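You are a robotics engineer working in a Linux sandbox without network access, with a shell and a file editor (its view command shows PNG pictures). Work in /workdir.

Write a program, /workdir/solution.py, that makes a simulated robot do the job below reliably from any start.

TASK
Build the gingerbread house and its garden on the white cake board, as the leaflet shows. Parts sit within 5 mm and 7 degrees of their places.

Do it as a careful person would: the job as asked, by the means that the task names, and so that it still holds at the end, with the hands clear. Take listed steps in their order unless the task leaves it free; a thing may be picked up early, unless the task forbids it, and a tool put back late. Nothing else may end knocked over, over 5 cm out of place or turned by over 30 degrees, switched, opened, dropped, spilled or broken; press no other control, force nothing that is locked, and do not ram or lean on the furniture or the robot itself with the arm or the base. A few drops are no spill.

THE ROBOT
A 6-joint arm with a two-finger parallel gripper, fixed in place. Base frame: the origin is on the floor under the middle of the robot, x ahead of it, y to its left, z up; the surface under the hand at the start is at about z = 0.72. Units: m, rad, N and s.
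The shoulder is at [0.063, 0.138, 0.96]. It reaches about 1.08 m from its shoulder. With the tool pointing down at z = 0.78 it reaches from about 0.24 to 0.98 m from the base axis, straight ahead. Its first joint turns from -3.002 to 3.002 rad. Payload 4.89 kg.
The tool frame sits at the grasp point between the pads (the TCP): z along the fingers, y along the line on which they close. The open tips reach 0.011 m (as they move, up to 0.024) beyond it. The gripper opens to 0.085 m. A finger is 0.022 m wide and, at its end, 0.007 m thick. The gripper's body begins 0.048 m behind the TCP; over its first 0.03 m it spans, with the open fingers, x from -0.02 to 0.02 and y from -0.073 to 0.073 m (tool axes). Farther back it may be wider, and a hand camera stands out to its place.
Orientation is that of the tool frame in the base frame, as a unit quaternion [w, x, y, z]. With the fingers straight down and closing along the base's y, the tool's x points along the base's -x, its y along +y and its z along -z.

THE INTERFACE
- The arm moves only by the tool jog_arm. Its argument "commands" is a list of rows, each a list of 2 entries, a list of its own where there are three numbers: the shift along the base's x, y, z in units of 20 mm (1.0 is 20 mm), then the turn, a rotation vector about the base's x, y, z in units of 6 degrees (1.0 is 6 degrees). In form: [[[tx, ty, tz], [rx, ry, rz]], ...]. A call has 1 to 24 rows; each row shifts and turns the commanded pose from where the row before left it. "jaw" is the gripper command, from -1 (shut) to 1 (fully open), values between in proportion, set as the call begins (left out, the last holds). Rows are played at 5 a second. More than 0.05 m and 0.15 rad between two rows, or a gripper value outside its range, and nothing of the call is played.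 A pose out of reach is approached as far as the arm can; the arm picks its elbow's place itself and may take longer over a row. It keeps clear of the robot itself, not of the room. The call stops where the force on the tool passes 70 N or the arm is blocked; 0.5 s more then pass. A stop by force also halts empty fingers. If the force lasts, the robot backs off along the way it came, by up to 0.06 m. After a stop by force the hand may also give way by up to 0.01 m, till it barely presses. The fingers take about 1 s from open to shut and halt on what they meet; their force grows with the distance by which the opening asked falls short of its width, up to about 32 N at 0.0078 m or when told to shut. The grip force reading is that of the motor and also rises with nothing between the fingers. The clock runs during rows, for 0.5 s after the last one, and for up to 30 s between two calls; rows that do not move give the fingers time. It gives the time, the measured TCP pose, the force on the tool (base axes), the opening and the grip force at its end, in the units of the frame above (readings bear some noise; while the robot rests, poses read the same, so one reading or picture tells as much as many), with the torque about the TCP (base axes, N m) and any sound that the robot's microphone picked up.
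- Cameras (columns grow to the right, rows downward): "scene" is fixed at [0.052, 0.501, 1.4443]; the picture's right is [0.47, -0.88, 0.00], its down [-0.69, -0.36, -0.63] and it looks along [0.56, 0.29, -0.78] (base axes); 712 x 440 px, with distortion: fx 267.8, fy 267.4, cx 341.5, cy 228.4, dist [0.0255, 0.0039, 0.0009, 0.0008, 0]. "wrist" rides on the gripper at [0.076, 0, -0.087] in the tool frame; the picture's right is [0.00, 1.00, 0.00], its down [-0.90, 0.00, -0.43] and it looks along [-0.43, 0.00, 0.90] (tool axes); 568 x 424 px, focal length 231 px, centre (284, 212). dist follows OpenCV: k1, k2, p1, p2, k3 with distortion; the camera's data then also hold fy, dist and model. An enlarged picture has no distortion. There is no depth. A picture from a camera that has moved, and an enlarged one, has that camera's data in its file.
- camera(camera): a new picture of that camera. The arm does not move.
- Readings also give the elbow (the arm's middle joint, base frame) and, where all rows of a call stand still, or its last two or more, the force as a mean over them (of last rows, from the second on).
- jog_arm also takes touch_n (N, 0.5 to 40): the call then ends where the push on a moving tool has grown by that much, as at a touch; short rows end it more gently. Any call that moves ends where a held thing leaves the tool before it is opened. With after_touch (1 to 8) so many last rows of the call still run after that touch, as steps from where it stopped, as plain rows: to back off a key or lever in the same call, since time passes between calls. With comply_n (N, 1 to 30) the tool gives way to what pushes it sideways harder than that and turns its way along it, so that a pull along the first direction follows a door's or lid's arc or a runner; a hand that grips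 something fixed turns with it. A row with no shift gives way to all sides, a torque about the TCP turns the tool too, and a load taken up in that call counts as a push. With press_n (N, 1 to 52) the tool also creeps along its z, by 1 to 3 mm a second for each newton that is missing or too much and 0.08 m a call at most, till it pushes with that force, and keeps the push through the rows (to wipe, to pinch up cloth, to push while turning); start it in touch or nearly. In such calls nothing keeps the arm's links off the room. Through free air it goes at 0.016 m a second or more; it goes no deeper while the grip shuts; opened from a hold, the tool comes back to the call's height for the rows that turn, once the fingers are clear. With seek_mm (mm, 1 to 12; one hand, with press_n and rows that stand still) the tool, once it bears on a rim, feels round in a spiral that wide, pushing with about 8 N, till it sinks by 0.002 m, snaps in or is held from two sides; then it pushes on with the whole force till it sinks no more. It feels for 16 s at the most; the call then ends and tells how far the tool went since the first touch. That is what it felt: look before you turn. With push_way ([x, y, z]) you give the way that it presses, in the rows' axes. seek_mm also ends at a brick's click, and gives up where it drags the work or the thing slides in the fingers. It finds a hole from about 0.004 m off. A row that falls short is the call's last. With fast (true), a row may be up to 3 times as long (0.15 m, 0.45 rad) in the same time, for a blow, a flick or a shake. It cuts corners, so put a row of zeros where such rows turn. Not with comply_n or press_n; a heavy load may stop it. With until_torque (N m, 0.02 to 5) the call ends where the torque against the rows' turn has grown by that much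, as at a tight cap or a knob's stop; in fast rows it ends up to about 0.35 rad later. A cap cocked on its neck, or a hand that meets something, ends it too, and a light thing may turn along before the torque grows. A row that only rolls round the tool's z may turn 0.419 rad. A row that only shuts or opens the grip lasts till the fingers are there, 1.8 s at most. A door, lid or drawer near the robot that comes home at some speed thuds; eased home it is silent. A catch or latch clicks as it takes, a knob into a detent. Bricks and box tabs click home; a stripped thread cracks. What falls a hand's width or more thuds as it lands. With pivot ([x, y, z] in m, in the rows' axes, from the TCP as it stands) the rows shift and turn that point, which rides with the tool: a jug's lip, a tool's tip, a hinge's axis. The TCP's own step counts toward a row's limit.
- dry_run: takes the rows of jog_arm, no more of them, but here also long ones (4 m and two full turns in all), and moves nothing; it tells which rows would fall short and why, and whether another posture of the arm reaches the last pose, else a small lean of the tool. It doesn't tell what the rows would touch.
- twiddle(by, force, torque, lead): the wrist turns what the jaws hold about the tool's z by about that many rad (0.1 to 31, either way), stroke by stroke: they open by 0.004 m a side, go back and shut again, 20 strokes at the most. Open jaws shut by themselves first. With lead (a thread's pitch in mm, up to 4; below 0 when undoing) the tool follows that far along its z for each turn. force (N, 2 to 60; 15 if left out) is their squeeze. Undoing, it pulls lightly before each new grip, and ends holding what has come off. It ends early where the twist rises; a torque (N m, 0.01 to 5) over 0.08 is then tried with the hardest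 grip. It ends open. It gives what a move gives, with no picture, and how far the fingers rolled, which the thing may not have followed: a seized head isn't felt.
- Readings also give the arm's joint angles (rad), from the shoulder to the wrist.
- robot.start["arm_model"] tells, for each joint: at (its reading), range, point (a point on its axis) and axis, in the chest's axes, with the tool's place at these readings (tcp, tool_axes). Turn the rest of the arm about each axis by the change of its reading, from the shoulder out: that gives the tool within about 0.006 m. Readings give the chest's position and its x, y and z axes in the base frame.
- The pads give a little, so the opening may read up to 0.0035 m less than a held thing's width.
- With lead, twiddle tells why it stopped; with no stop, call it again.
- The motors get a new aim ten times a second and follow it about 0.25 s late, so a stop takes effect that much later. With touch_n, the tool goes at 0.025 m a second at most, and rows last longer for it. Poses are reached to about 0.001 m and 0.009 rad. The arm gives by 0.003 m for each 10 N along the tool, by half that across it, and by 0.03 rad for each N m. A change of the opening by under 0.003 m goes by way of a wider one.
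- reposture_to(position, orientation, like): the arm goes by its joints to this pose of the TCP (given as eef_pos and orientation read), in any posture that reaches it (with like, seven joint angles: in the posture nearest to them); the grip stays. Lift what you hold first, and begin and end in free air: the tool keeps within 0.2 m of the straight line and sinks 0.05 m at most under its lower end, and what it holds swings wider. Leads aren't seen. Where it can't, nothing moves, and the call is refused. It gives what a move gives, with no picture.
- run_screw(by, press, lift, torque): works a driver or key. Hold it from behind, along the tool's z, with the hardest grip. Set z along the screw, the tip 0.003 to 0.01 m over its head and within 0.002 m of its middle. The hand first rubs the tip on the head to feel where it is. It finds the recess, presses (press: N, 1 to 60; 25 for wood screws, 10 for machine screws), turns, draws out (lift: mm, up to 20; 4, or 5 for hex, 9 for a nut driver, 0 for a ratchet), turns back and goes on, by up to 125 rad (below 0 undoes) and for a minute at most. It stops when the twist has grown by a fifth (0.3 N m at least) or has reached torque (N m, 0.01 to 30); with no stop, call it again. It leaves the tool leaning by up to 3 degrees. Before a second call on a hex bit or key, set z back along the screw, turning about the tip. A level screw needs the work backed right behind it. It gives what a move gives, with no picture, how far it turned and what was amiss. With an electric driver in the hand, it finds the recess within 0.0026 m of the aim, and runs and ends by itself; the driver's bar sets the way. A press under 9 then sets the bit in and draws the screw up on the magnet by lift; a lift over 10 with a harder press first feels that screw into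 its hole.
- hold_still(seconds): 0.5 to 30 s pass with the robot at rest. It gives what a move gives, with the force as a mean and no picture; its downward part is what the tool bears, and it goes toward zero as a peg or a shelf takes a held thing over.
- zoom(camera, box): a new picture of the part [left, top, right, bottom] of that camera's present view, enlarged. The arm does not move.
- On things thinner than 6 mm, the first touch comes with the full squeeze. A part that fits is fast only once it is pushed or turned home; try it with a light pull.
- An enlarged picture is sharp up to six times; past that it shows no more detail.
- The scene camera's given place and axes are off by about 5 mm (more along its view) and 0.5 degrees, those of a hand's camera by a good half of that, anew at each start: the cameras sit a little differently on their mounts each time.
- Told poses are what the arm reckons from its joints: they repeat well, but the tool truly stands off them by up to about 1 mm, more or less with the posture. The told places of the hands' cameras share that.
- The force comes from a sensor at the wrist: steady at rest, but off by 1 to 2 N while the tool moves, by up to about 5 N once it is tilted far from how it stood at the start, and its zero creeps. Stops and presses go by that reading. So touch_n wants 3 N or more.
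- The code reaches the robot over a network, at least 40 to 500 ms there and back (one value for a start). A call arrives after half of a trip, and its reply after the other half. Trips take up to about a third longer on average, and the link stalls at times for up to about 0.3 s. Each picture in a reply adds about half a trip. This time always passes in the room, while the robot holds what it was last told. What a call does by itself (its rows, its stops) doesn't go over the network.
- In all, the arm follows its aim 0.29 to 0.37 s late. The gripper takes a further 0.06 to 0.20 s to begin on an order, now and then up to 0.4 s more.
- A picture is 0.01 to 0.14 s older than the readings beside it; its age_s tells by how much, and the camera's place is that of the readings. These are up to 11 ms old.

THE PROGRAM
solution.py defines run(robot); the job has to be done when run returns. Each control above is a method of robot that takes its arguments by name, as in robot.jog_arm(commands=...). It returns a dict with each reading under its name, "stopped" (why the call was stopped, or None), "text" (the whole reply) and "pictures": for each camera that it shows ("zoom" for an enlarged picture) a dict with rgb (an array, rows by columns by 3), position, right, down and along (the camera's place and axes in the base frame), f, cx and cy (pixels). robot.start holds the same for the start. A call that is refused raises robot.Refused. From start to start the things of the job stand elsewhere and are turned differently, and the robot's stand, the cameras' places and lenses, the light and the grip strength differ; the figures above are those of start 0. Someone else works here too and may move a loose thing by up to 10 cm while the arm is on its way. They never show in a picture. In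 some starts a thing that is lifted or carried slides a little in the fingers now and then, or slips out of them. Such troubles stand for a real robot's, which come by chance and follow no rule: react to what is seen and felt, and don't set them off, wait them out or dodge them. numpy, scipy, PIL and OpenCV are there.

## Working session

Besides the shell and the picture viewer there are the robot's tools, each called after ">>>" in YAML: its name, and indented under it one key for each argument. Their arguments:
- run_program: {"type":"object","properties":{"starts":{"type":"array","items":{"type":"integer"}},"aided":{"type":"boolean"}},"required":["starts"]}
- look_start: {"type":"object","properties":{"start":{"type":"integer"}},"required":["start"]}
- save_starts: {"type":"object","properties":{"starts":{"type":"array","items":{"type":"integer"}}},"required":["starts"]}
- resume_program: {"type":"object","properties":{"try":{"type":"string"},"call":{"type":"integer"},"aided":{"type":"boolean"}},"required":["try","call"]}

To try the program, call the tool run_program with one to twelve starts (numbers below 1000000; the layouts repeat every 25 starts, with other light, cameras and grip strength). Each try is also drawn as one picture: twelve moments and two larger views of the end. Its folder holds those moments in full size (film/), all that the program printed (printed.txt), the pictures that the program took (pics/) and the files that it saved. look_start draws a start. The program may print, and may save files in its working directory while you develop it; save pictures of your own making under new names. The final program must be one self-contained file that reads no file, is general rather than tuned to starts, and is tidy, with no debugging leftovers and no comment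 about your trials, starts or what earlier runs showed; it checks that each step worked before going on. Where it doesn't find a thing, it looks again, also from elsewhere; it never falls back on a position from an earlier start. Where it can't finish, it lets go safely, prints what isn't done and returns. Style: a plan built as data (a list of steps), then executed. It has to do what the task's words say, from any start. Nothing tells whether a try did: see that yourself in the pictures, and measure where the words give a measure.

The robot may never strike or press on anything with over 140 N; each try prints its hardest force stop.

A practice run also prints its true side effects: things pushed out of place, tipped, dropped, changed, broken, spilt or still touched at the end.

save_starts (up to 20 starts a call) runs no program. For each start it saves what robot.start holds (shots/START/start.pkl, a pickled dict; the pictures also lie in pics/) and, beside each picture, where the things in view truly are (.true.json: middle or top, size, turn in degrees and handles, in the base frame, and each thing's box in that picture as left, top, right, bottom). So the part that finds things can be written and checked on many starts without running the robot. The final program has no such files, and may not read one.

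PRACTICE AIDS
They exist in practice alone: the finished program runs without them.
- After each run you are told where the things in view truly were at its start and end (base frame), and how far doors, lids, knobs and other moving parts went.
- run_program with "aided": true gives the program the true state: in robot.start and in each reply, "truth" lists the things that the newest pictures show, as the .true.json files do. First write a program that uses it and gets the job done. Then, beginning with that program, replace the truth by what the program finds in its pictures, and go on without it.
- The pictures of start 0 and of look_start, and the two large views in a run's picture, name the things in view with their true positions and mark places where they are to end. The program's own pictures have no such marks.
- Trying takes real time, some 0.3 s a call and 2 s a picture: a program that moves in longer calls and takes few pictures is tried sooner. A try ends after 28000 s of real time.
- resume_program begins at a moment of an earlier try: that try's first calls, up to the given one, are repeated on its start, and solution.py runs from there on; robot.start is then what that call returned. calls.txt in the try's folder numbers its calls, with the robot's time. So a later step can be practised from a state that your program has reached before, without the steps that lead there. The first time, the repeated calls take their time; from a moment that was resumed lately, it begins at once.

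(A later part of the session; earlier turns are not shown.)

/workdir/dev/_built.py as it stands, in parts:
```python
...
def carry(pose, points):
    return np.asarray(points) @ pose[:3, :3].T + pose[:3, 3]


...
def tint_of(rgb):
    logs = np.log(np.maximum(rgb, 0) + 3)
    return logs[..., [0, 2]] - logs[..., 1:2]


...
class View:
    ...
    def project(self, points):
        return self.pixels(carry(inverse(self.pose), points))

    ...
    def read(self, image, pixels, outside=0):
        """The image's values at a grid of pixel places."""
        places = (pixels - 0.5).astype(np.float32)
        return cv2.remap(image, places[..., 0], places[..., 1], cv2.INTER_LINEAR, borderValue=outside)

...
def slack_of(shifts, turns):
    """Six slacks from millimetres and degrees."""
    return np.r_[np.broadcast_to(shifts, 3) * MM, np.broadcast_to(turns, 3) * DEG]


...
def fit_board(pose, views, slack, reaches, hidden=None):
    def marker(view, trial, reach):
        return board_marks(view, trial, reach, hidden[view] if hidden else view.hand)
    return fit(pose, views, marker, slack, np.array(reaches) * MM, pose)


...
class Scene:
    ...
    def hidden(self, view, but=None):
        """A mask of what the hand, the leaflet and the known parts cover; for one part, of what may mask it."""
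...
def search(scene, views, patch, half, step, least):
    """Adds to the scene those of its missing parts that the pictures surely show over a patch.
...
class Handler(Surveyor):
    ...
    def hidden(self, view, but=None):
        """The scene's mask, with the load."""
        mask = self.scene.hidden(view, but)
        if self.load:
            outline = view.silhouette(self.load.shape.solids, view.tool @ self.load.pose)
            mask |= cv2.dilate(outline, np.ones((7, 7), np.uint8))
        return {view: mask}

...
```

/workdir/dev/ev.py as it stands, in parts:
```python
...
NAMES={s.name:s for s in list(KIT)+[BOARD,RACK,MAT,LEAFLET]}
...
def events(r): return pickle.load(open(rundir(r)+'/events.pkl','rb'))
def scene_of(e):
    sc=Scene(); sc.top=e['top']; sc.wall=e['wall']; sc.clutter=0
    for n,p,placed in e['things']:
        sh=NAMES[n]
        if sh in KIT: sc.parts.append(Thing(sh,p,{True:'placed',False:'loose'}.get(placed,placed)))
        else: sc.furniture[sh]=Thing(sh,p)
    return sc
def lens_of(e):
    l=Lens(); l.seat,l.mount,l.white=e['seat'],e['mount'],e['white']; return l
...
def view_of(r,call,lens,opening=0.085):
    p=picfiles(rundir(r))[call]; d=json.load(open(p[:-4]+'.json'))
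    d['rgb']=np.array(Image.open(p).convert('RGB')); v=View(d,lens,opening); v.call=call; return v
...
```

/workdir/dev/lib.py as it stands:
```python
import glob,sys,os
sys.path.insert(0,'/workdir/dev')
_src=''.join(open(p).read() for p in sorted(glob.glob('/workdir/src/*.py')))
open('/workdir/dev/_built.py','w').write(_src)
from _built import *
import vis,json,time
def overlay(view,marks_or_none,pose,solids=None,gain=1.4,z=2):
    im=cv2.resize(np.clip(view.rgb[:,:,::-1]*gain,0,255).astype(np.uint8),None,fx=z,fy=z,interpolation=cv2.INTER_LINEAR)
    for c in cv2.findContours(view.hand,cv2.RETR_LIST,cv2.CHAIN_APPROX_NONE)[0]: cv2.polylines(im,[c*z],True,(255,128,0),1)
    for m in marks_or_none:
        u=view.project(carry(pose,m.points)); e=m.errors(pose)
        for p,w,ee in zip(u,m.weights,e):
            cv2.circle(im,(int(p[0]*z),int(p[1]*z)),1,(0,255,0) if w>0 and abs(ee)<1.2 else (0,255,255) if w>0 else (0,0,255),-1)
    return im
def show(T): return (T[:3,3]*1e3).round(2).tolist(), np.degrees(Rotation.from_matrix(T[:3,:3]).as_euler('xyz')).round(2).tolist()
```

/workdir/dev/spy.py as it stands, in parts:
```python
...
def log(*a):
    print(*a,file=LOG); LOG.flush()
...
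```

View /workdir/pics/m.png

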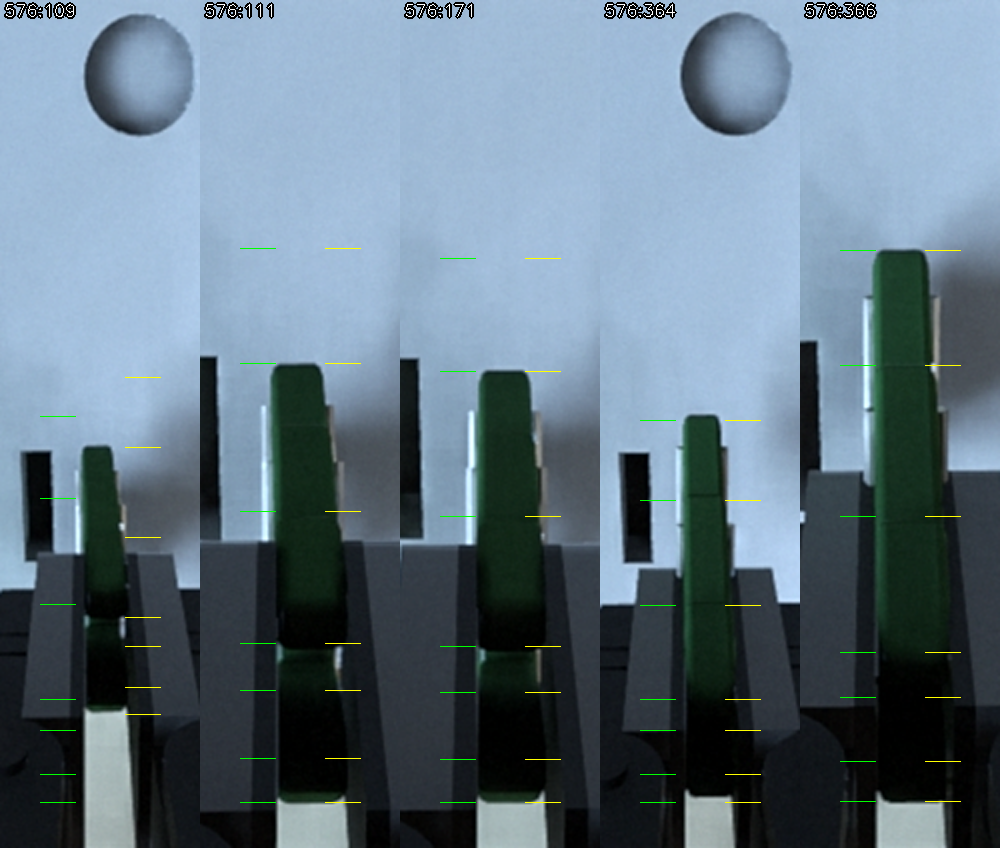

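View /workdir/pics/m2.png

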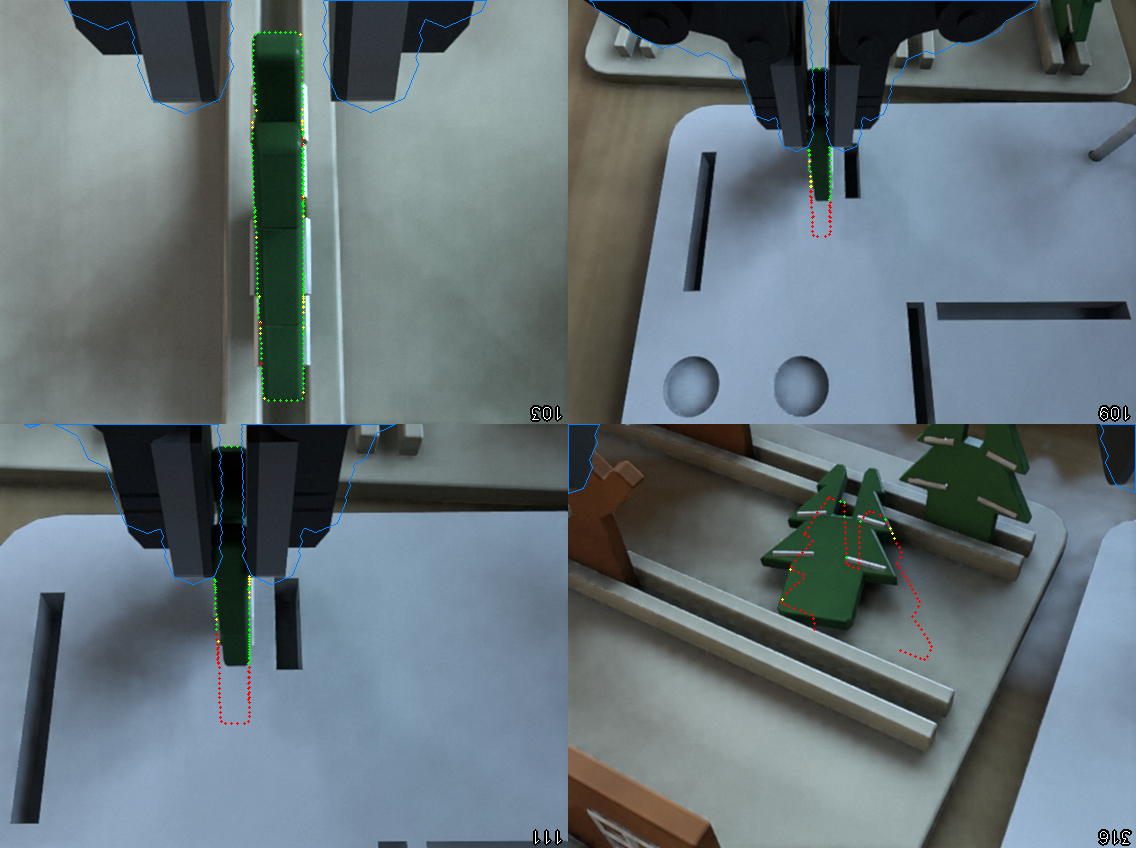

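```bash
cd /workdir; grep -n -B8 -A12 "left the tool" runs/027_start578/log.txt | cut -c1-220; grep -l "left the tool" runs/*/log.txt; for f in $(grep -l "left the tool\|slipped" runs/*/log.txt); do echo $f; grep -n "left the tool\|slipped" $f | cut -c1-200; done
```

```text
102-   refit c165 tree foot merit 0.82 fill 1.00 n 88/103 moved [0.16, 0.05, -0.13] [0.0, 0.0, -0.0]
103-   board c165 share 1.00 n 254 [-0.15, -0.53, 0.03] [0.0, -0.0, -0.0] True
104-   CHECK right tree foot True 0.7 mm 0.0 deg merit 0.82 [105.8, -29.4, -14.1] [0.0, -0.0, 180.0]
105-STEP left tree tip c165 t344 real 422
106-   refit c167 tree tip merit 0.94 fill 1.00 n 76/77 moved [0.2, 0.26, -0.18] [0.0, 0.0, 0.1]
107-   plan cpu 0.8 from [743.0, 446.0, 767.0] up 1.00 lean 0>0 cost 0.99 hold [-0.0, 0.0, 81.9] [180.0, 0.0, 0.0] 
108-   refit c171 tree tip merit 0.97 fill 1.00 n 178/179 moved [0.15, 0.45, 0.03] [0.3, -0.2, 0.7]
109-      c174 t362 follow 1 {'jaw': 4.5} z 811.3 F [0.4, -0.5, 0.4] open 6.1 sq 4.8 
110:      c176 t365 follow 17 {} z 832.7 F [-0.4, -0.5, 0.0] open 4.0 sq 0.1 stopped in row 1: the held thing left the tool; the commanded pose is now the measured one
111:   TROUBLE Trouble stopped in row 1: the held thing left the tool; the commanded pose is now the measured one
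112-   search_round c184 [743.0, 446.0, 788.0] 0.13 found [('tree tip', [742.0, 446.0, 767.0])] leads 0
113-STEP left tree tip c184 t379 real 453
114-   refit c186 tree tip merit 0.95 fill 1.00 n 74/74 moved [-0.04, -0.05, -0.25] [0.1, 0.0, 0.2]
115-   plan cpu 0.7 from [742.0, 446.0, 766.0] up 1.00 lean 0>0 cost 0.99 hold [-0.0, 0.0, 81.9] [180.0, 0.0, 180.0] 
116-   refit c190 tree tip merit 0.96 fill 1.00 n 173/176 moved [0.39, 0.6, 0.01] [0.0, -0.0, -0.3]
117-      c193 t396 follow 1 {'jaw': 4.5} z 810.6 F [0.1, -0.5, 0.4] open 6.1 sq 4.4 
118-   load c196 share 0.93 n 42 grip pt [-0.77, 0.37, -0.03] turn(tool) [-0.0, 0.0, -0.0] foot(world) [0.28, 0.8, 0.04]
119-   board c196 share 1.00 n 321 [-0.08, -0.08, 0.07] [0.0, -0.0, -0.0] True
120-   refit c196 tree foot merit 0.72 fill 1.00 n 33/41 moved [-0.18, -0.16, -0.02] [-0.0, -0.0, 0.0]
121-   load c198 share 0.94 n 45 grip pt [-0.07, 0.04, -0.02] turn(tool) [0.0, -0.0, -0.0] foot(world) [0.02, 0.08, 0.02]
122-   board c198 share 1.00 n 183 [-0.09, -0.03, 0.07] [0.0, -0.0, 0.0] True
123-   refit c198 tree foot merit 0.78 fill 1.00 n 50/59 moved [0.05, -0.01, -0.0] [-0.0, -0.0, 0.1]
--
313-   refit c490 fence merit 0.73 fill 0.79 n 65/67 moved [0.06, 0.63, 0.33] [-0.1, -0.0, -0.2]
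314-   board c490 share 0.87 n 93 [-0.07, -0.14, -0.03] [-0.0, 0.0, -0.1] True
315-   CHECK left fence True 0.7 mm 0.1 deg merit 0.73 [-85.3, -91.5, -13.6] [0.0, 0.1, 180.0]
316-STEP right fence c490 t1028 real 1188
317-   refit c492 fence merit 0.94 fill 1.00 n 67/67 moved [0.16, 0.01, -0.12] [0.0, -0.1, -0.1]
318-   plan cpu 0.4 from [207.0, 704.0, 751.0] up 1.00 lean 0>0 cost 0.16 hold [-0.0, 0.0, 48.9] [180.0, 0.0, 0.0] 
319-   refit c496 fence merit 0.96 fill 1.00 n 133/135 moved [-0.5, 0.17, 0.06] [0.1, -0.1, 0.0]
320-      c499 t1047 follow 1 {'jaw': 4.5} z 777.7 F [0.6, -1.0, 1.2] open 6.1 sq 4.4 
321:      c501 t1055 follow 32 {} z 871.1 F [1.0, -1.7, 1.3] open 4.7 sq 0.0 stopped in row 22: the held thing left the tool; the commanded pose is now the measured on
322:   TROUBLE Trouble stopped in row 22: the held thing left the tool; the commanded pose is now the measured one
323-   search_round c509 [447.0, 540.0, 844.0] 0.13 found [] leads 0
324-STEP right fence c509 t1068 real 1227
325-   refit c511 fence merit 0.00 fill 0.00 n 0/66 moved [-0.0, -0.0, 0.0] [-0.0, 0.0, -0.0]
326-   board c511 share 0.88 n 82 [0.15, 0.19, 0.08] [-0.0, -0.0, 0.1] True
327-   search_round c515 [533.0, 406.0, 746.0] 0.13 found [] leads 0
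328-   CHECK right fence False 0.4 mm 0.1 deg merit 0.00 [84.9, -92.4, -14.1] [-0.0, 0.0, -0.1]
329-   TROUBLE Trouble no part for it can be found and reached
330-STEP right fence c515 t1077 real 1236
331-   refit c517 fence merit 0.00 fill 0.00 n 0/65 moved [0.0, 0.0, 0.0] [0.0, -0.0, 0.0]
332-   board c517 share 0.87 n 79 [-0.19, -0.26, -0.03] [-0.0, -0.0, 0.0] True
333-   search_round c521 [532.0, 405.0, 746.0] 0.13 found [] leads 0
334-   CHECK right fence False 0.3 mm 0.0 deg merit 0.00 [84.9, -91.7, -14.0] [0.0, 0.0, -0.0]
runs/015_start50/log.txt
runs/027_start578/log.txt
runs/015_start50/log.txt
698:      c1943 t3747 follow 22 {} z 836.8 F [-0.4, -0.1, 1.0] open 3.1 sq 0.1 stopped in row 22: the held thing left the tool; the commanded pose is now the measured on
699:   TROUBLE Trouble stopped in row 22: the held thing left the tool; the commanded pose is now the measured one
1289:      c3545 t6837 follow 1 {} z 777.8 F [0.0, 0.5, 0.6] open 14.4 sq 0.0 stopped in row 1: the held thing left the tool; the commanded pose is now the measured one
runs/026_start550/log.txt
170:   TROUBLE Trouble its part slipped out of the fingers
runs/027_start578/log.txt
110:      c176 t365 follow 17 {} z 832.7 F [-0.4, -0.5, 0.0] open 4.0 sq 0.1 stopped in row 1: the held thing left the tool; the commanded pose is now the measured one
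111:   TROUBLE Trouble stopped in row 1: the held thing left the tool; the commanded pose is now the measured one
321:      c501 t1055 follow 32 {} z 871.1 F [1.0, -1.7, 1.3] open 4.7 sq 0.0 stopped in row 22: the held thing left the tool; the commanded pose is now the measured on
322:   TROUBLE Trouble stopped in row 22: the held thing left the tool; the commanded pose is now the measured one
```

```bash
cd /workdir/dev; python3 st.py 027 -a | grep ^578 | cut -c1-200 | head -30; sed -n '160,168p;486,493p' ../runs/027_start578/calls.txt
```

```text
578 c32 L lol 26>40 L45(-0.2 -0.0 -0.1|-0.2 -23.0 0.1) @0.2 T 3.4/2.5
578 c59 R lol 8>18P L72(-0.1 0.4 -0.0|-0.1 -0.3 -0.1) @-1.1
578 c77 R lol 42>40 L91(0.3 0.3 0.2|-0.6 0.3 0.5) @0.3 T 0.7/0.3
578 c102 L foot 0>0 L114(0.1 0.7 0.0|-0.0 -0.0 0.2) @12.2 @14.6 @13.9 @2.7 T 0.3/0.2
578 c142 R foot 0>0 L155(0.3 0.5 0.0|-0.0 -0.0 0.2) @-0.1 T 0.7/0.0
578 c165 L tip 0>0 TR: stopped in row 1: the held thing left t
578 c184 L tip 0>0 L196(-0.8 0.4 -0.0|-0.0 0.0 -0.0) @0.4 T 0.4/0.1
578 c211 R tip 0>0 L223(-0.4 0.4 -0.0|-0.0 0.0 0.1) @0.6 T 0.5/0.1
578 c234 red gumdrop 1>0P L246(-0.8 0.3 -0.1|0.0 -0.1 -0.2) @0.1
578 c250 red gumdrop 32>60P L265(0.3 0.3 0.1|-0.1 -0.3 -0.1) @-0.4
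578 c270 red gumdrop 3>0 L284(0.0 0.0 0.0|0.0 0.0 0.0) @-0.6 T 0.7/0.6
578 c297 yellow gumdrop 2>0 L309(0.0 0.0 0.0|0.0 0.0 0.0) @-0.3 T 0.6/0.2
578 c320 orange gumdrop 1>0 L332(0.0 0.0 0.0|0.0 0.0 0.0) @0.5 F 2.8/179.4
578 c348 orange gumdrop TR: its part was not where it had been
578 c358 orange gumdrop F 1.2/0.1 TR: no part for it can be found and reached
578 c368 orange gumdrop T 1.8/0.3
578 c374 purple gumdrop 3>0 L386(0.1 0.2 0.1|-0.0 -0.0 -0.0) TR: the cake board had been moved PB @-0.5
578 c399 purple gumdrop 4>0 L412(0.2 0.2 0.2|-0.0 -0.1 -0.0) @-0.8 T 0.5/0.2
578 c422 L fence 0>0 L435(0.2 0.4 0.0|-0.0 0.0 0.2) X12.2 X11.4 @9.8 X9.8 @9.8 X9.8 @9.6 X9.6 @0.1 T 0.7/0.1
578 c490 R fence 0>0 TR: stopped in row 22: the held thing left 
578 c509 R fence F 0.4/0.1 TR: no part for it can be found and reached
578 c515 R fence F 0.3/0.0 TR: no part for it can be found and reached
578 c521 R fence F 0.1/0.0 TR: no part for it can be found and reached
578 c527 R fence F 0.1/0.0 TR: no part for it can be found and reached
578 c533 R fence F 0.2/0.0 TR: no part for it can be found and reached
578 c539 R fence F 0.3/0.0 TR: no part for it can be found and reached
578 c545 R fence F 0.2/0.1 TR: no part for it can be found and reached
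578 c551 R fence F 0.5/0.1 TR: no part for it can be found and reached
578 c557 R fence F 0.2/0.0 TR: no part for it can be found and reached
578 smooth 0 ABORT right fence: no part for it can be found and reached END c563 t1150 real 1311
160 334.7 s jog_arm
161 336.1 s jog_arm
162 338.2 s jog_arm
163 342.1 s jog_arm
164 344.3 s jog_arm
165 344.7 s zoom
166 346.9 s jog_arm
167 347.2 s zoom
168 350.6 s jog_arm
486 1019.2 s jog_arm
487 1021.0 s jog_arm
488 1025.5 s jog_arm
489 1027.7 s jog_arm
490 1028.0 s zoom
491 1032.0 s jog_arm
492 1032.3 s zoom
493 1035.5 s jog_arm
```

```bash
cd /workdir/dev; cat t24.py; ls ../runs | tr '\n' ' '; sed -n '150,175p' ../runs/026_start550/log.txt | cut -c1-200; sed -n '690,700p' ../runs/015_start50/log.txt | cut -c1-200
```

```text
"""slides of all logged in-hand pictures, each against the pose at the grasp"""
from ev import *
for r in sorted(glob.glob('/workdir/runs/%s*'%sys.argv[1])):
    if not os.path.exists(r+'/events.pkl'): continue
    E=events(r); out=[]; first=None; quiet=0
    for e in E:
        if e['kind']=='attempt': first=None; n=0
        if e['kind']=='load' and NAMES[e['name']].flat:
            c,op=e['views'][0]; v=view_of(r,c,lens_of(e),op); sh=NAMES[e['name']]
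            if first is None: first=inverse(v.tool)@e['prior']
            th=Thing(sh,v.tool@first); pinch=PINCHES[sh][0]
            about=frame(v.tool[:3,:3],carry(th.pose,pinch.spots.mean(0)))
            t=time.time(); s=slide_of(th,v,about,scene_of(e).hidden(v,th),n>1); n+=1; dt=time.time()-t
            o=offset(np.eye(4),s); f=fit_held(scene_of(e),th,pinch,v,'bumped' if n>2 else 'fresh')
            first=inverse(v.tool)@f.pose
            if abs(o).max()>0: out.append('%d%s(%.1f %.1f %.1f|%.2f)'%(c,e['name'][:1],o[0]*1e3,o[2]*1e3,o[4]/DEG,f.share))
            else: quiet+=1
    print(r[-12:],'quiet',quiet,*out)
print(dt)
002_start1 004_start0 005_start0 006_start0 007_start0 008_start25 008_start26 008_start27 008_start28 008_start29 008_start30 008_start31 008_start32 008_start33 009_start0 010_start0 011_start0 012_start0 013_start0 014_start34 014_start37 014_start39 014_start42 014_start43 014_start44 014_start45 014_start47 015_start50 016_start100 016_start50 016_start75 017_start125 017_start50 018_start100 018_start150 018_start175 018_start200 018_start225 018_start50 019_start250 019_start275 019_start300 019_start325 019_start350 019_start375 019_start400 019_start425 019_start450 019_start475 020_start250 020_start300 020_start325 020_start350 020_start400 020_start475 021_start250 021_start300 021_start400 022_start300 022_start325 022_start400 022_start500 022_start525 023_start550 023_start551 023_start552 023_start553 023_start554 023_start558 023_start559 023_start562 024_start550 025_start550 026_start550 026_start553 026_start554 026_start559 027_start575 027_start576 027_start578 027_start587    refit c255 wall merit 0.49 fill 1.00 n 23/40 moved [-3.05, 2.83, -0.37] [-6.1, -6.6, -0.3]
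   refit c257 wall merit 0.22 fill 0.97 n 10/32 moved [4.14, -4.36, -0.34] [6.3, 6.4, -3.8]
   search_round c261 [468.0, 534.0, 757.0] 0.13 found [] leads 0
   TROUBLE Trouble its part was not where it had been
STEP left wall c261 t471 real 695
   refit c263 wall merit 0.93 fill 1.00 n 89/92 moved [0.05, -0.06, -0.03] [0.1, 0.2, -0.1]
   plan cpu 0.5 from [172.0, 665.0, 759.0] up 1.00 lean 0>0 cost 0.22 hold [-0.0, 0.0, 62.9] [180.0, 0.0, 0.0] 
   refit c267 wall merit 0.94 fill 1.00 n 149/155 moved [-0.39, -1.01, -0.02] [0.1, -0.1, -0.1]
      c270 t488 follow 1 {'jaw': 4.5} z 791.8 F [0.6, 0.4, -0.1] open 6.0 sq 4.4 
   load c273 share 0.88 n 45 grip pt [-0.58, 0.09, -0.01] turn(tool) [0.0, 0.0, 0.3] foot(world) [0.33, 0.48, 0.01]
   board c273 share 0.88 n 119 [-0.13, -0.1, 0.04] [0.0, 0.0, 0.0] True
   load c275 share 0.92 n 66 grip pt [0.04, 0.07, 0.04] turn(tool) [0.0, 0.0, 0.0] foot(world) [-0.08, 0.02, -0.04]
   board c275 share 0.81 n 82 [-0.23, -0.0, -0.05] [-0.0, 0.0, 0.0] True
   steer c278 n 3 miss [-0.0, -0.22, 0.12] yaw -0.11 F [-1.7, 1.5, -0.1] 
   lower c279 TOUCH at [0.3, 0.0, 46.7] F [-0.4, 1.8, -1.3] sq 5.6
   TUCK False h 46.7 F [-0.4, 1.8, -1.3]
   load c282 share 0.95 n 70 grip pt [-0.03, -0.15, 0.09] turn(tool) [-0.0, 0.3, 0.1] foot(world) [-0.07, -0.25, -0.09]
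   board c282 share 0.81 n 78 [0.43, 0.08, 0.14] [0.0, -0.0, -0.0] True
   steer c284 n 2 miss [0.03, -0.04, 0.09] yaw -0.19 F [-2.1, 1.8, 1.6] 
      !! heard: crash
   TROUBLE Trouble its part slipped out of the fingers
   search_round c293 [470.0, 533.0, 794.0] 0.13 found [] leads 0
STEP left wall c293 t526 real 766
   TROUBLE Trouble no part for it can be found and reached
STEP left wall c293 t526 real 766
   TROUBLE Trouble no part for it can be found and reached
STEP left tree tip c1933 t3722
   refit c1935 tree tip merit 0.95 share 1.00 n 75 moved [0.46, 0.47, -0.58] [0.1, 0.2, 0.7]
   plan cpu 0.4 from [672.0, 364.0, 765.0] up 1.00 lean 0>0 cost 0.17 hold [-0.0, 0.0, 81.9] [180.0, 0.0, 180.0] 
      c1936 t3730 follow 1 {'jaw': 12.0} z 862.0 F [0.5, -0.3, 2.0] open 11.7 sq 0.1 
   refit c1938 tree tip merit 0.98 share 1.00 n 177 moved [-0.62, -0.34, 0.1] [0.4, -0.1, 0.8]
      c1940 t3738 follow 8 {'touch_n': 5} z 809.2 F [0.3, 0.3, 1.0] open 11.7 sq 0.0 
      c1941 t3739 follow 1 {'jaw': 4.0} z 809.2 F [-0.1, -0.2, 0.9] open 5.9 sq 8.6 
      !! heard: crash
      c1943 t3747 follow 22 {} z 836.8 F [-0.4, -0.1, 1.0] open 3.1 sq 0.1 stopped in row 22: the held thing left the tool; the commanded pose is now the measured on
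   TROUBLE Trouble stopped in row 22: the held thing left the tool; the commanded pose is now the measured one
      c1944 t3748 follow 1 {'jaw': 4.0} z 837.0 F [-0.2, -0.3, 0.9] open 3.1 sq 0.1 
```

```bash
cd /workdir/dev; cat > t29.py <<'EOF'
import glob,re
for d in sorted(glob.glob('/workdir/runs/0[12]*')):
    try: txt=open(d+'/log.txt').read()
    except: continue
    n=0; ev=[]; sq=[]
    for blk in txt.split('\nSTEP ')[1:]:
        m=re.search(r"'jaw': [\d.]+\}.* sq (\S+)",blk)
        if 'load c' not in blk and 'left the tool' not in blk: continue
        n+=1; name=re.match(r'(.*) c\d+',blk).group(1)
        if m and "4.5}" in blk: sq.append(float(m.group(1)))
        for k in re.finditer(r'load c(\d+) share (\S+) n \d+ grip pt \[(.*?)\] turn\(tool\) \[(.*?)\]',blk):
            g=[float(x) for x in k.group(3).split(',')]
            if (g[0]**2+g[2]**2)**.5>3: ev.append('%s@%s(%.0f,%.0f|%s)'%(name.split()[-1],k.group(1),g[0],g[2],k.group(4).split(',')[1]))
        if 'left the tool' in blk: ev.append(name.split()[-1]+' OUT')
    if n: print(d[-12:],n,'sq %.1f'%(sum(sq)/max(len(sq),1)),*ev[:9])
EOF
python3 t29.py | tail -42
```

```text
/015_start50 37 sq 0.1 tip OUT gumdrop OUT
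023_start550 9 sq 0.0
023_start551 8 sq 0.1
023_start552 20 sq 0.1
023_start553 15 sq 0.0
023_start554 11 sq 0.1
023_start558 13 sq 0.0
023_start559 11 sq 0.1
023_start562 20 sq 0.1
026_start550 5 sq 4.8
026_start553 4 sq 5.2
026_start554 16 sq 6.4
026_start559 6 sq 7.8
027_start575 13 sq 4.5
027_start576 5 sq 5.9 foot@109(2,15| -0.0)
027_start578 17 sq 4.6 tip OUT fence@437(-0,4| -0.6) fence OUT
027_start587 13 sq 6.7 foot@117(-1,3| -0.0)
```

```bash
cd /workdir; sed -n '/STEP left fence/,/CHECK left fence/p' runs/027_start578/log.txt | cut -c1-170; cd dev;  python3 t23.py 578:435 578:437 578:444 578:451 578:459
```

```text
STEP left fence c422 t886 real 997
   refit c424 fence merit 0.93 fill 0.99 n 73/73 moved [0.16, 0.23, -0.16] [0.0, -0.0, -0.1]
   plan cpu 0.5 from [281.0, 621.0, 751.0] up 1.00 lean 0>0 cost 0.17 hold [-0.0, 0.0, 48.9] [180.0, 0.0, 0.0] 
   refit c428 fence merit 0.96 fill 1.00 n 131/133 moved [-0.18, 0.06, 0.02] [0.1, -0.1, 0.0]
      c431 t904 follow 1 {'jaw': 4.5} z 778.2 F [0.4, -1.2, 0.9] open 6.1 sq 4.7 
   load c435 share 0.88 n 35 grip pt [0.25, 0.42, 0.01] turn(tool) [-0.0, 0.0, 0.2] foot(world) [0.13, 0.48, -0.01]
   board c435 share 0.94 n 64 [0.22, 0.59, -0.02] [0.0, 0.0, -0.0] True
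   load c437 share 0.95 n 59 grip pt [-0.09, 0.09, 4.2] turn(tool) [0.0, -0.6, 0.1] foot(world) [0.36, -0.22, -4.2]
   board c437 share 0.94 n 59 [-0.26, -0.1, 0.0] [0.0, -0.0, 0.0] True
   steer c438 n 1 miss [-0.29, -0.25, 0.27] yaw 0.17 F [0.4, -1.3, 0.1] 
   lower c440 free at [-1.3, -0.5, 13.8] F [0.4, -1.4, 0.4] sq 4.1
   TUCK False h 12.2 F [2.0, -3.2, 4.4]
   load c444 share 0.97 n 62 grip pt [-0.13, 0.02, -0.0] turn(tool) [0.0, -0.0, -0.0] foot(world) [0.1, -0.09, 0.0]
   board c444 share 0.92 n 57 [0.13, 0.07, 0.09] [0.0, 0.0, -0.0] True
   steer c449 n 5 miss [-0.26, -0.62, 0.02] yaw -0.23 F [0.3, -0.8, 1.0] 
   lower c451 free at [-1.1, -0.7, 13.7] F [0.0, -0.7, 1.8] sq 4.7
   TUCK False h 11.4 F [1.8, -4.0, 5.1]
   load c455 share 0.92 n 59 grip pt [-0.23, 0.02, -0.02] turn(tool) [-0.0, -0.0, 0.0] foot(world) [0.17, -0.15, 0.01]
   board c455 share 0.90 n 56 [0.2, 0.02, -0.03] [0.0, -0.0, -0.0] True
   steer c456 n 1 miss [0.03, -0.05, -0.45] yaw -0.21 F [-0.1, -1.0, 0.5] 
   lower c458 free at [-1.1, -0.3, 13.9] F [-0.2, -1.0, 0.6] sq 4.7
   lower c460 TOUCH at [-0.4, -0.8, 9.8] F [0.6, -1.4, 0.7] sq 5.4
   TUCK False h 9.8 F [0.6, -1.4, 0.7]
   load c463 share 0.97 n 60 grip pt [-0.31, -0.03, -0.9] turn(tool) [0.0, 3.9, -0.1] foot(world) [-1.34, 1.28, 0.96]
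   board c463 share 0.95 n 62 [0.0, 0.06, 0.03] [0.0, 0.0, 0.0] True
   steer c464 n 1 miss [-0.12, -0.29, 0.29] yaw -0.08 F [0.5, -1.1, 0.7] 
   lower c466 free at [0.9, -0.3, 13.9] F [0.9, -0.8, 1.7] sq 4.1
   lower c468 TOUCH at [-1.2, -0.0, 9.8] F [1.1, -1.8, 1.2] sq 4.3
   TUCK False h 9.8 F [1.1, -1.8, 1.2]
   load c471 share 0.97 n 60 grip pt [-0.03, 0.03, -0.02] turn(tool) [-0.0, 0.0, 0.1] foot(world) [0.05, 0.01, 0.02]
   board c471 share 0.88 n 59 [-0.18, -0.22, -0.12] [-0.0, -0.0, -0.0] True
   steer c473 n 2 miss [0.26, 0.26, 0.11] yaw -0.11 F [0.4, -1.4, 1.1] 
   lower c475 free at [1.8, 0.2, 13.7] F [0.9, -1.1, 1.4] sq 4.2
   lower c477 TOUCH at [-0.6, 0.1, 9.6] F [1.2, -0.9, 0.7] sq 4.3
   TUCK False h 9.6 F [1.2, -0.9, 0.7]
   load c480 share 0.94 n 59 grip pt [-0.9, -0.04, -0.9] turn(tool) [-0.0, 4.5, 0.1] foot(world) [-1.2, 1.15, 1.05]
   board c480 share 0.89 n 59 [0.04, -0.16, 0.01] [0.0, -0.0, 0.1] True
   steer c481 n 1 miss [-0.26, 0.12, 0.4] yaw -0.10 F [-0.0, -1.0, 0.5] 
   lower c483 free at [1.0, 0.0, 14.0] F [-0.1, -1.0, 0.9] sq 4.7
   lower c485 TOUCH at [-0.5, -0.2, 0.1] F [0.4, -0.9, 1.2] sq 4.5
   TUCK True h 0.1 F [0.4, -0.9, 1.2]
   refit c490 fence merit 0.73 fill 0.79 n 65/67 moved [0.06, 0.63, 0.33] [-0.1, -0.0, -0.2]
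   board c490 share 0.87 n 93 [-0.07, -0.14, -0.03] [-0.0, 0.0, -0.1] True
   CHECK left fence True 0.7 mm 0.1 deg merit 0.73 [-85.3, -91.5, -13.6] [0.0, 0.1, 180.0]
578:435 [0. 0.] 0.0
578:437 [-0.   4.2] -0.6
578:444 [0. 0.] 0.0Traceback (most recent call last):
  File "/workdir/dev/t23.py", line 6, in <module>
    e=next(e for e in E if e['kind']=='load' and e['views'][0][0]==c)
StopIteration
```

```bash
cd /workdir; sed -n '/STEP orange gumdrop c320/,/STEP left fence/p' runs/027_start578/log.txt | cut -c1-170; cd dev; python3 ev.py 578 343 386 387 
```

```text
STEP orange gumdrop c320 t693 real 811
   refit c322 orange gumdrop merit 0.87 fill 1.00 n 48/51 moved [-0.34, -0.41, -0.11] [-0.5, 0.9, -0.6]
   plan cpu 1.7 from [829.0, 134.0, 731.0] up 1.00 lean 1>0 cost 1.15 hold [0.0, 0.0, 30.9] [-180.0, 0.0, -135.0] 
   refit c326 orange gumdrop merit 0.85 fill 0.97 n 87/94 moved [0.27, 0.28, -0.0] [-0.1, 0.1, 0.1]
      c329 t712 follow 1 {'jaw': 15.0} z 752.1 F [0.6, -0.1, 1.0] open 16.9 sq 6.6 
   load c332 share 0.39 n 7 grip pt [0.0, 0.0, 0.0] turn(tool) [0.0, 0.0, 0.0] foot(world) [0.0, 0.0, 0.0]
   board c332 share 1.00 n 149 [-0.35, 0.17, -0.03] [-0.0, -0.0, -0.0] True
   load c334 share 0.44 n 11 grip pt [-0.28, 0.17, -0.18] turn(tool) [-0.1, 0.1, -0.0] foot(world) [0.06, 0.32, 0.18]
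   board c334 share 0.98 n 119 [0.0, -0.31, 0.03] [-0.0, -0.0, -0.0] True
   steer c337 n 3 miss [0.09, -0.21, 0.38] yaw -0.00 F [0.9, -0.8, 0.9] 
   lower c338 free at [0.3, 0.1, 1.9] F [0.6, -0.9, 1.6] sq 6.2
   lower c339 TOUCH at [0.2, -0.1, 0.5] F [0.5, -0.9, 1.5] sq 6.0
   FEEL True h 0.5
   refit c344 orange gumdrop merit 0.14 fill 0.71 n 8/27 moved [-0.2, 0.2, -0.06] [-0.1, -0.1, -0.0]
   refit c346 orange gumdrop merit 0.30 fill 0.75 n 10/18 moved [0.47, 0.53, 0.22] [-0.0, 0.1, -0.0]
   refit c348 orange gumdrop merit 0.43 fill 0.90 n 15/25 moved [-1.97, 1.39, -1.39] [0.8, 179.7, -0.7]
   board c348 share 1.00 n 147 [0.06, 0.45, 0.08] [-0.0, -0.0, 0.0] True
   CHECK orange gumdrop False 2.8 mm 179.4 deg merit 0.43 [-24.2, -88.5, 13.5] [-179.5, 0.3, -135.2]
STEP orange gumdrop c348 t749 real 872
   refit c350 orange gumdrop merit 0.17 fill 0.93 n 12/50 moved [1.63, -1.16, -0.02] [-0.4, 0.2, -0.0]
   refit c352 orange gumdrop merit 0.28 fill 0.83 n 16/38 moved [1.55, 1.61, 0.02] [-1.1, -179.6, 1.4]
   refit c354 orange gumdrop merit 0.33 fill 0.92 n 17/38 moved [-0.26, -0.01, -0.03] [-0.6, -0.1, -0.0]
   search_round c358 [457.0, 485.0, 742.0] 0.12 found [] leads 0
   TROUBLE Trouble its part was not where it had been
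STEP orange gumdrop c358 t770 real 890
   refit c360 orange gumdrop merit 0.19 fill 0.68 n 10/25 moved [-0.16, 0.0, -0.19] [0.0, -0.0, 0.0]
   refit c362 orange gumdrop merit 0.38 fill 0.85 n 11/18 moved [0.25, 0.29, 0.13] [-0.0, 0.1, 0.0]
   refit c364 orange gumdrop merit 0.37 fill 0.85 n 14/25 moved [-2.1, 0.82, -1.43] [127.1, 126.6, -0.1]
   board c362 share 1.00 n 142 [0.13, -0.92, 0.78] [0.0, 0.0, -0.0] True
   search_round c368 [460.0, 484.0, 744.0] 0.12 found [] leads 0
   CHECK orange gumdrop False 1.2 mm 0.1 deg merit 0.38 [-22.6, -86.5, -5.6] [-0.1, 0.0, 0.0]
   TROUBLE Trouble no part for it can be found and reached
STEP orange gumdrop c368 t791 real 906
   refit c370 orange gumdrop merit 0.15 fill 0.67 n 9/27 moved [-0.97, 0.53, -0.25] [-0.0, -0.1, -0.0]
   refit c372 orange gumdrop merit 0.52 fill 0.88 n 15/20 moved [-0.09, 0.35, 0.2] [-0.1, 0.3, 0.0]
   refit c374 orange gumdrop merit 0.36 fill 0.85 n 16/30 moved [-2.55, 1.5, -1.81] [127.3, 126.6, 0.3]
   board c372 share 1.00 n 142 [-0.6, -1.26, 1.34] [0.0, 0.0, 0.1] True
   CHECK orange gumdrop True 1.8 mm 0.3 deg merit 0.52 [-22.4, -84.6, -6.0] [-0.2, 0.1, -0.1]
STEP purple gumdrop c374 t804 real 916
   refit c376 purple gumdrop merit 0.93 fill 1.00 n 51/51 moved [-0.06, -0.37, -0.04] [-2.6, 1.3, -0.1]
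   plan cpu 2.3 from [386.0, 463.0, 730.0] up 1.00 lean 3>0 cost 1.17 hold [0.0, 0.0, 30.9] [180.0, 0.0, -90.0] 
   refit c380 purple gumdrop merit 0.96 fill 1.00 n 92/92 moved [-0.07, 0.26, -0.17] [0.5, 0.0, 0.2]
      c383 t822 follow 1 {'jaw': 15.0} z 751.6 F [0.7, -0.7, 1.4] open 17.3 sq 3.4 
   load c386 share 0.83 n 15 grip pt [0.1, 0.19, 0.12] turn(tool) [-0.0, -0.0, -0.0] foot(world) [-0.18, 0.12, -0.12]
   board c386 share 0.28 n 38 [0.0, 0.0, 0.0] [0.0, 0.0, 0.0] False
   load c388 share 0.83 n 15 grip pt [-0.01, 0.06, 0.0] turn(tool) [-0.0, -0.0, -0.0] foot(world) [-0.02, 0.06, -0.0]
   board c388 share 0.14 n 17 [0.0, 0.0, 0.0] [0.0, 0.0, 0.0] False
   load c390 share 1.00 n 27 grip pt [-0.06, 0.2, -0.01] turn(tool) [-0.0, -0.0, -0.0] foot(world) [-0.05, 0.21, 0.01]
   board c390 share 0.00 n 0 [0.0, 0.0, 0.0] [0.0, 0.0, 0.0] False
   TROUBLE Trouble the cake board had been moved
   PUTBACK c392
   load c394 share 0.98 n 48 grip pt [-0.16, 0.28, 0.16] turn(tool) [-0.1, 0.2, 0.0] foot(world) [-0.11, 0.29, -0.17]
   steer c395 n 1 miss [-0.27, 0.33, 0.6] yaw 0.00 F [0.2, -1.2, 1.1] 
   lower c396 free at [-0.1, 0.4, 1.1] F [0.6, -1.1, 1.4] sq 3.9
   lower c397 TOUCH at [-0.3, 0.4, -0.5] F [0.3, -1.0, 1.0] sq 4.3
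   FEEL True h -0.5
STEP purple gumdrop c399 t846 real 959
   refit c402 purple gumdrop merit 0.93 fill 1.00 n 52/52 moved [-0.65, 1.13, -0.07] [-1.4, 0.7, 0.1]
   plan cpu 2.2 from [385.0, 465.0, 730.0] up 1.00 lean 4>0 cost 1.16 hold [0.0, 0.0, 30.9] [180.0, 0.0, -90.0] 
   refit c406 purple gumdrop merit 0.96 fill 1.00 n 92/92 moved [0.33, 0.27, -0.21] [0.8, -0.1, 0.3]
      c409 t865 follow 1 {'jaw': 15.0} z 751.6 F [0.7, -0.8, 0.7] open 17.3 sq 3.6 
   load c412 share 0.84 n 16 grip pt [0.21, 0.2, 0.24] turn(tool) [-0.0, -0.1, -0.0] foot(world) [-0.27, 0.09, -0.23]
   board c412 share 0.97 n 155 [-0.31, 0.21, -0.06] [0.0, -0.0, 0.0] True
   load c414 share 0.96 n 26 grip pt [0.01, 0.2, 0.0] turn(tool) [-0.0, 0.0, -0.0] foot(world) [-0.12, 0.17, -0.0]
   board c414 share 0.88 n 129 [0.31, 0.01, 0.1] [-0.0, 0.0, 0.0] True
   steer c415 n 1 miss [0.03, -0.12, 0.66] yaw 0.02 F [0.8, -1.0, 0.6] 
   lower c416 free at [-0.0, -0.3, 1.4] F [0.3, -1.0, 0.9] sq 4.3
   lower c417 TOUCH at [-0.2, -0.3, -0.8] F [1.0, -1.4, 1.1] sq 4.2
   FEEL True h -0.8
   refit c422 purple gumdrop merit 0.82 fill 1.00 n 23/24 moved [-0.03, 0.22, -0.33] [-0.2, 0.1, -0.1]
   board c422 share 0.89 n 109 [-0.13, -0.15, -0.02] [-0.0, 0.0, 0.0] True
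   CHECK purple gumdrop True 0.5 mm 0.2 deg merit 0.82 [21.8, -87.7, -5.3] [-0.2, -0.1, -15.0]
STEP left fence c422 t886 real 997Traceback (most recent call last):
  File "/workdir/dev/ev.py", line 47, in <module>
    r=sys.argv[1]; E=events(r); ims=[picture(r,int(c),E) for c in sys.argv[2:]]
                                     ~~~~~~~^^^^^^^^^^^^
  File "/workdir/dev/ev.py", line 38, in picture
    v=view_of(r,call,lens_of(e),op); sc=scene_of(e); marks=[]; pose=np.eye(4)
  File "/workdir/dev/ev.py", line 24, in view_of
    p=picfiles(rundir(r))[call]; d=json.load(open(p[:-4]+'.json'))
      ~~~~~~~~~~~~~~~~~~~^^^^^^
KeyError: 343
```

```bash
cd /workdir/dev; python3 ev.py 578 344 346 348 372 386 388
```

```text
(no output)
```

View /workdir/pics/m.png

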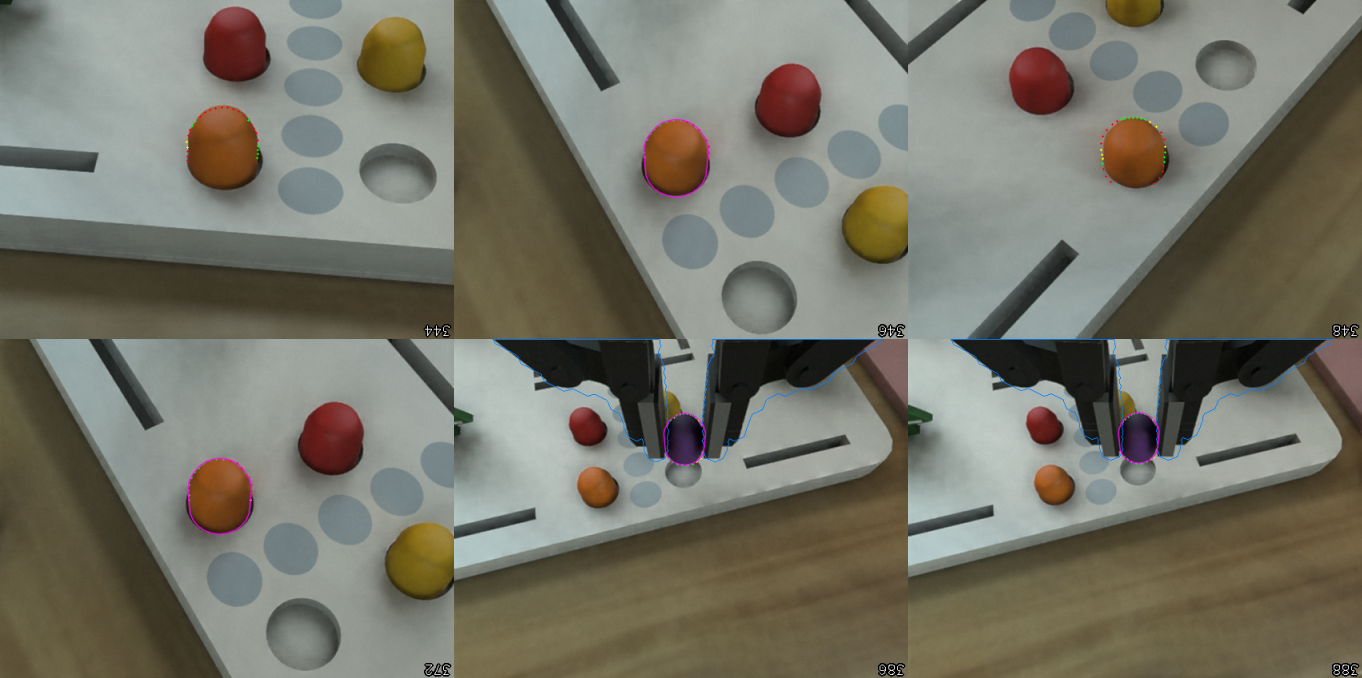

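```bash
cd /workdir/dev; cat > t30.py <<'EOF'
from ev import *
for r in sorted(glob.glob('/workdir/runs/02[367]*')):
    E=events(r); out=[]
    for e in E:
        if e['kind']=='refit' and e['name']=='orange gumdrop':
            c,op=e['views'][0]
            try: v=view_of(r,c,lens_of(e),op)
            except Exception: continue
            sh=NAMES[e['name']]; px=v.project(carry(e['fitted'],sh.body+0.7*(sh.flesh-sh.body)))
            t=tint_of(v.read(cv2.blur(v.rgb,(3,3)),px[None])[0])-v.lens.white
            out.append('%d(%.2f %.2f|%.2f %.2f)'%(c,*np.median(t,0),*t[np.argsort(-t[:,1])[6]]))
    print(r[-12:],*out[:6])
r='578';E=events(r)
for c in (386,388,390):
    e=next(e for e in E if e['kind']=='board' and e['views'][0][0]==c)
    print(c,show(e['prior']),e['top'])
EOF
python3 t30.py
```

```text
023_start550
023_start551
023_start552
023_start553
023_start554
023_start558
023_start559
023_start562
026_start550
026_start553
026_start554
026_start559
027_start575 247(0.69 -1.17|0.60 -0.62) 251(0.73 -1.07|0.61 -0.53) 265(0.71 -1.06|0.84 -0.93) 269(0.70 -1.10|0.65 -0.88) 285(0.64 -0.89|0.55 -0.61) 287(0.62 -0.89|0.61 -0.72)
027_start576
027_start578 322(0.66 -1.19|0.65 -0.73) 326(0.65 -1.05|0.62 -0.60) 344(0.58 -0.90|0.54 -0.50) 346(0.58 -0.85|0.53 -0.53) 348(0.60 -0.89|0.60 -0.65) 350(0.59 -0.93|0.52 -0.59)
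027_start587 264(0.70 -1.13|0.61 -0.75) 268(0.67 -1.09|0.60 -0.75) 288(0.65 -0.94|0.56 -0.61) 290(0.64 -0.91|0.53 -0.55) 292(0.61 -0.91|0.59 -0.63)
386 ([536.81, 528.57, 740.78], [0.09, 0.03, -45.0]) 0.7204428242094286
388 ([533.17, 525.35, 743.7], [0.15, -0.02, -45.03]) 0.7204428242094286
390 ([533.17, 525.35, 743.7], [0.15, -0.02, -45.03]) 0.7204428242094286
```

```bash
cd /workdir/dev; cat > t31.py <<'EOF'
from ev import *
r='578';E=events(r)
print([ (e['views'][0][0],*(e['fitted'][:3,3]*1e3).round(1).tolist()) for e in E if e['kind']=='board' and 280<e['calls']<440])
e=next(e for e in E if e['kind']=='board' and e['views'][0][0]==386)
sc=scene_of(e); 
for c in (386,387,388,390,391):
    try: v=view_of(r,c,lens_of(e),0.0173)
    except KeyError: continue
    for z in (0.7384,0.7408):
        b=e['prior'].copy(); b[2,3]=z
        f=fit_board(b,[v],slack_of((4,4,0.3),(0.3,0.3,1.5)),(5,3,1.5,0.7),{v:sc.hidden(v)}); print(c,z,f.share,f.count,show(f.pose))
EOF
python3 t31.py
```

```text
[(284, 537.4, 530.8, 738.3), (286, 537.2, 530.5, 738.5), (297, 537.5, 530.5, 738.5), (309, 537.4, 530.6, 738.3), (311, 537.4, 530.7, 738.4), (320, 537.6, 530.4, 738.6), (332, 537.2, 530.6, 738.6), (334, 537.2, 530.3, 738.6), (348, 537.3, 530.7, 738.7), (362, 537.4, 529.8, 739.4), (372, 536.8, 528.6, 740.8), (386, 536.8, 528.6, 740.8), (388, 533.2, 525.3, 743.7), (390, 533.2, 525.3, 743.7), (412, 537.2, 530.6, 738.4), (414, 537.5, 530.6, 738.5), (422, 537.4, 530.5, 738.5), (435, 537.6, 531.1, 738.5), (437, 537.4, 531.0, 738.5)]
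386 0.7384 0.6756756756756757 100 ([535.62, 526.61, 738.39], [0.11, 0.04, -44.98])
386 0.7408 0.726027397260274 106 ([534.39, 526.13, 740.78], [0.11, 0.04, -44.99])
387 0.7384 0.717741935483871 89 ([536.38, 525.79, 738.39], [0.11, 0.03, -45.0])
387 0.7408 0.7804878048780488 96 ([534.91, 525.54, 740.78], [0.11, 0.02, -45.01])
388 0.7384 0.6959459459459459 103 ([535.49, 526.69, 738.39], [0.11, 0.06, -44.97])
388 0.7408 0.7583892617449665 113 ([534.37, 526.08, 740.78], [0.1, 0.03, -44.99])
390 0.7384 0.6796116504854369 70 ([534.38, 527.19, 738.41], [0.1, -0.0, -44.88])
390 0.7408 0.6491228070175439 74 ([533.23, 526.41, 740.8], [0.1, 0.01, -44.84])
391 0.7384 0.7540983606557377 92 ([536.23, 525.67, 738.39], [0.1, 0.02, -45.0])
391 0.7408 0.7580645161290323 94 ([534.69, 525.33, 740.78], [0.11, 0.03, -44.98])
```

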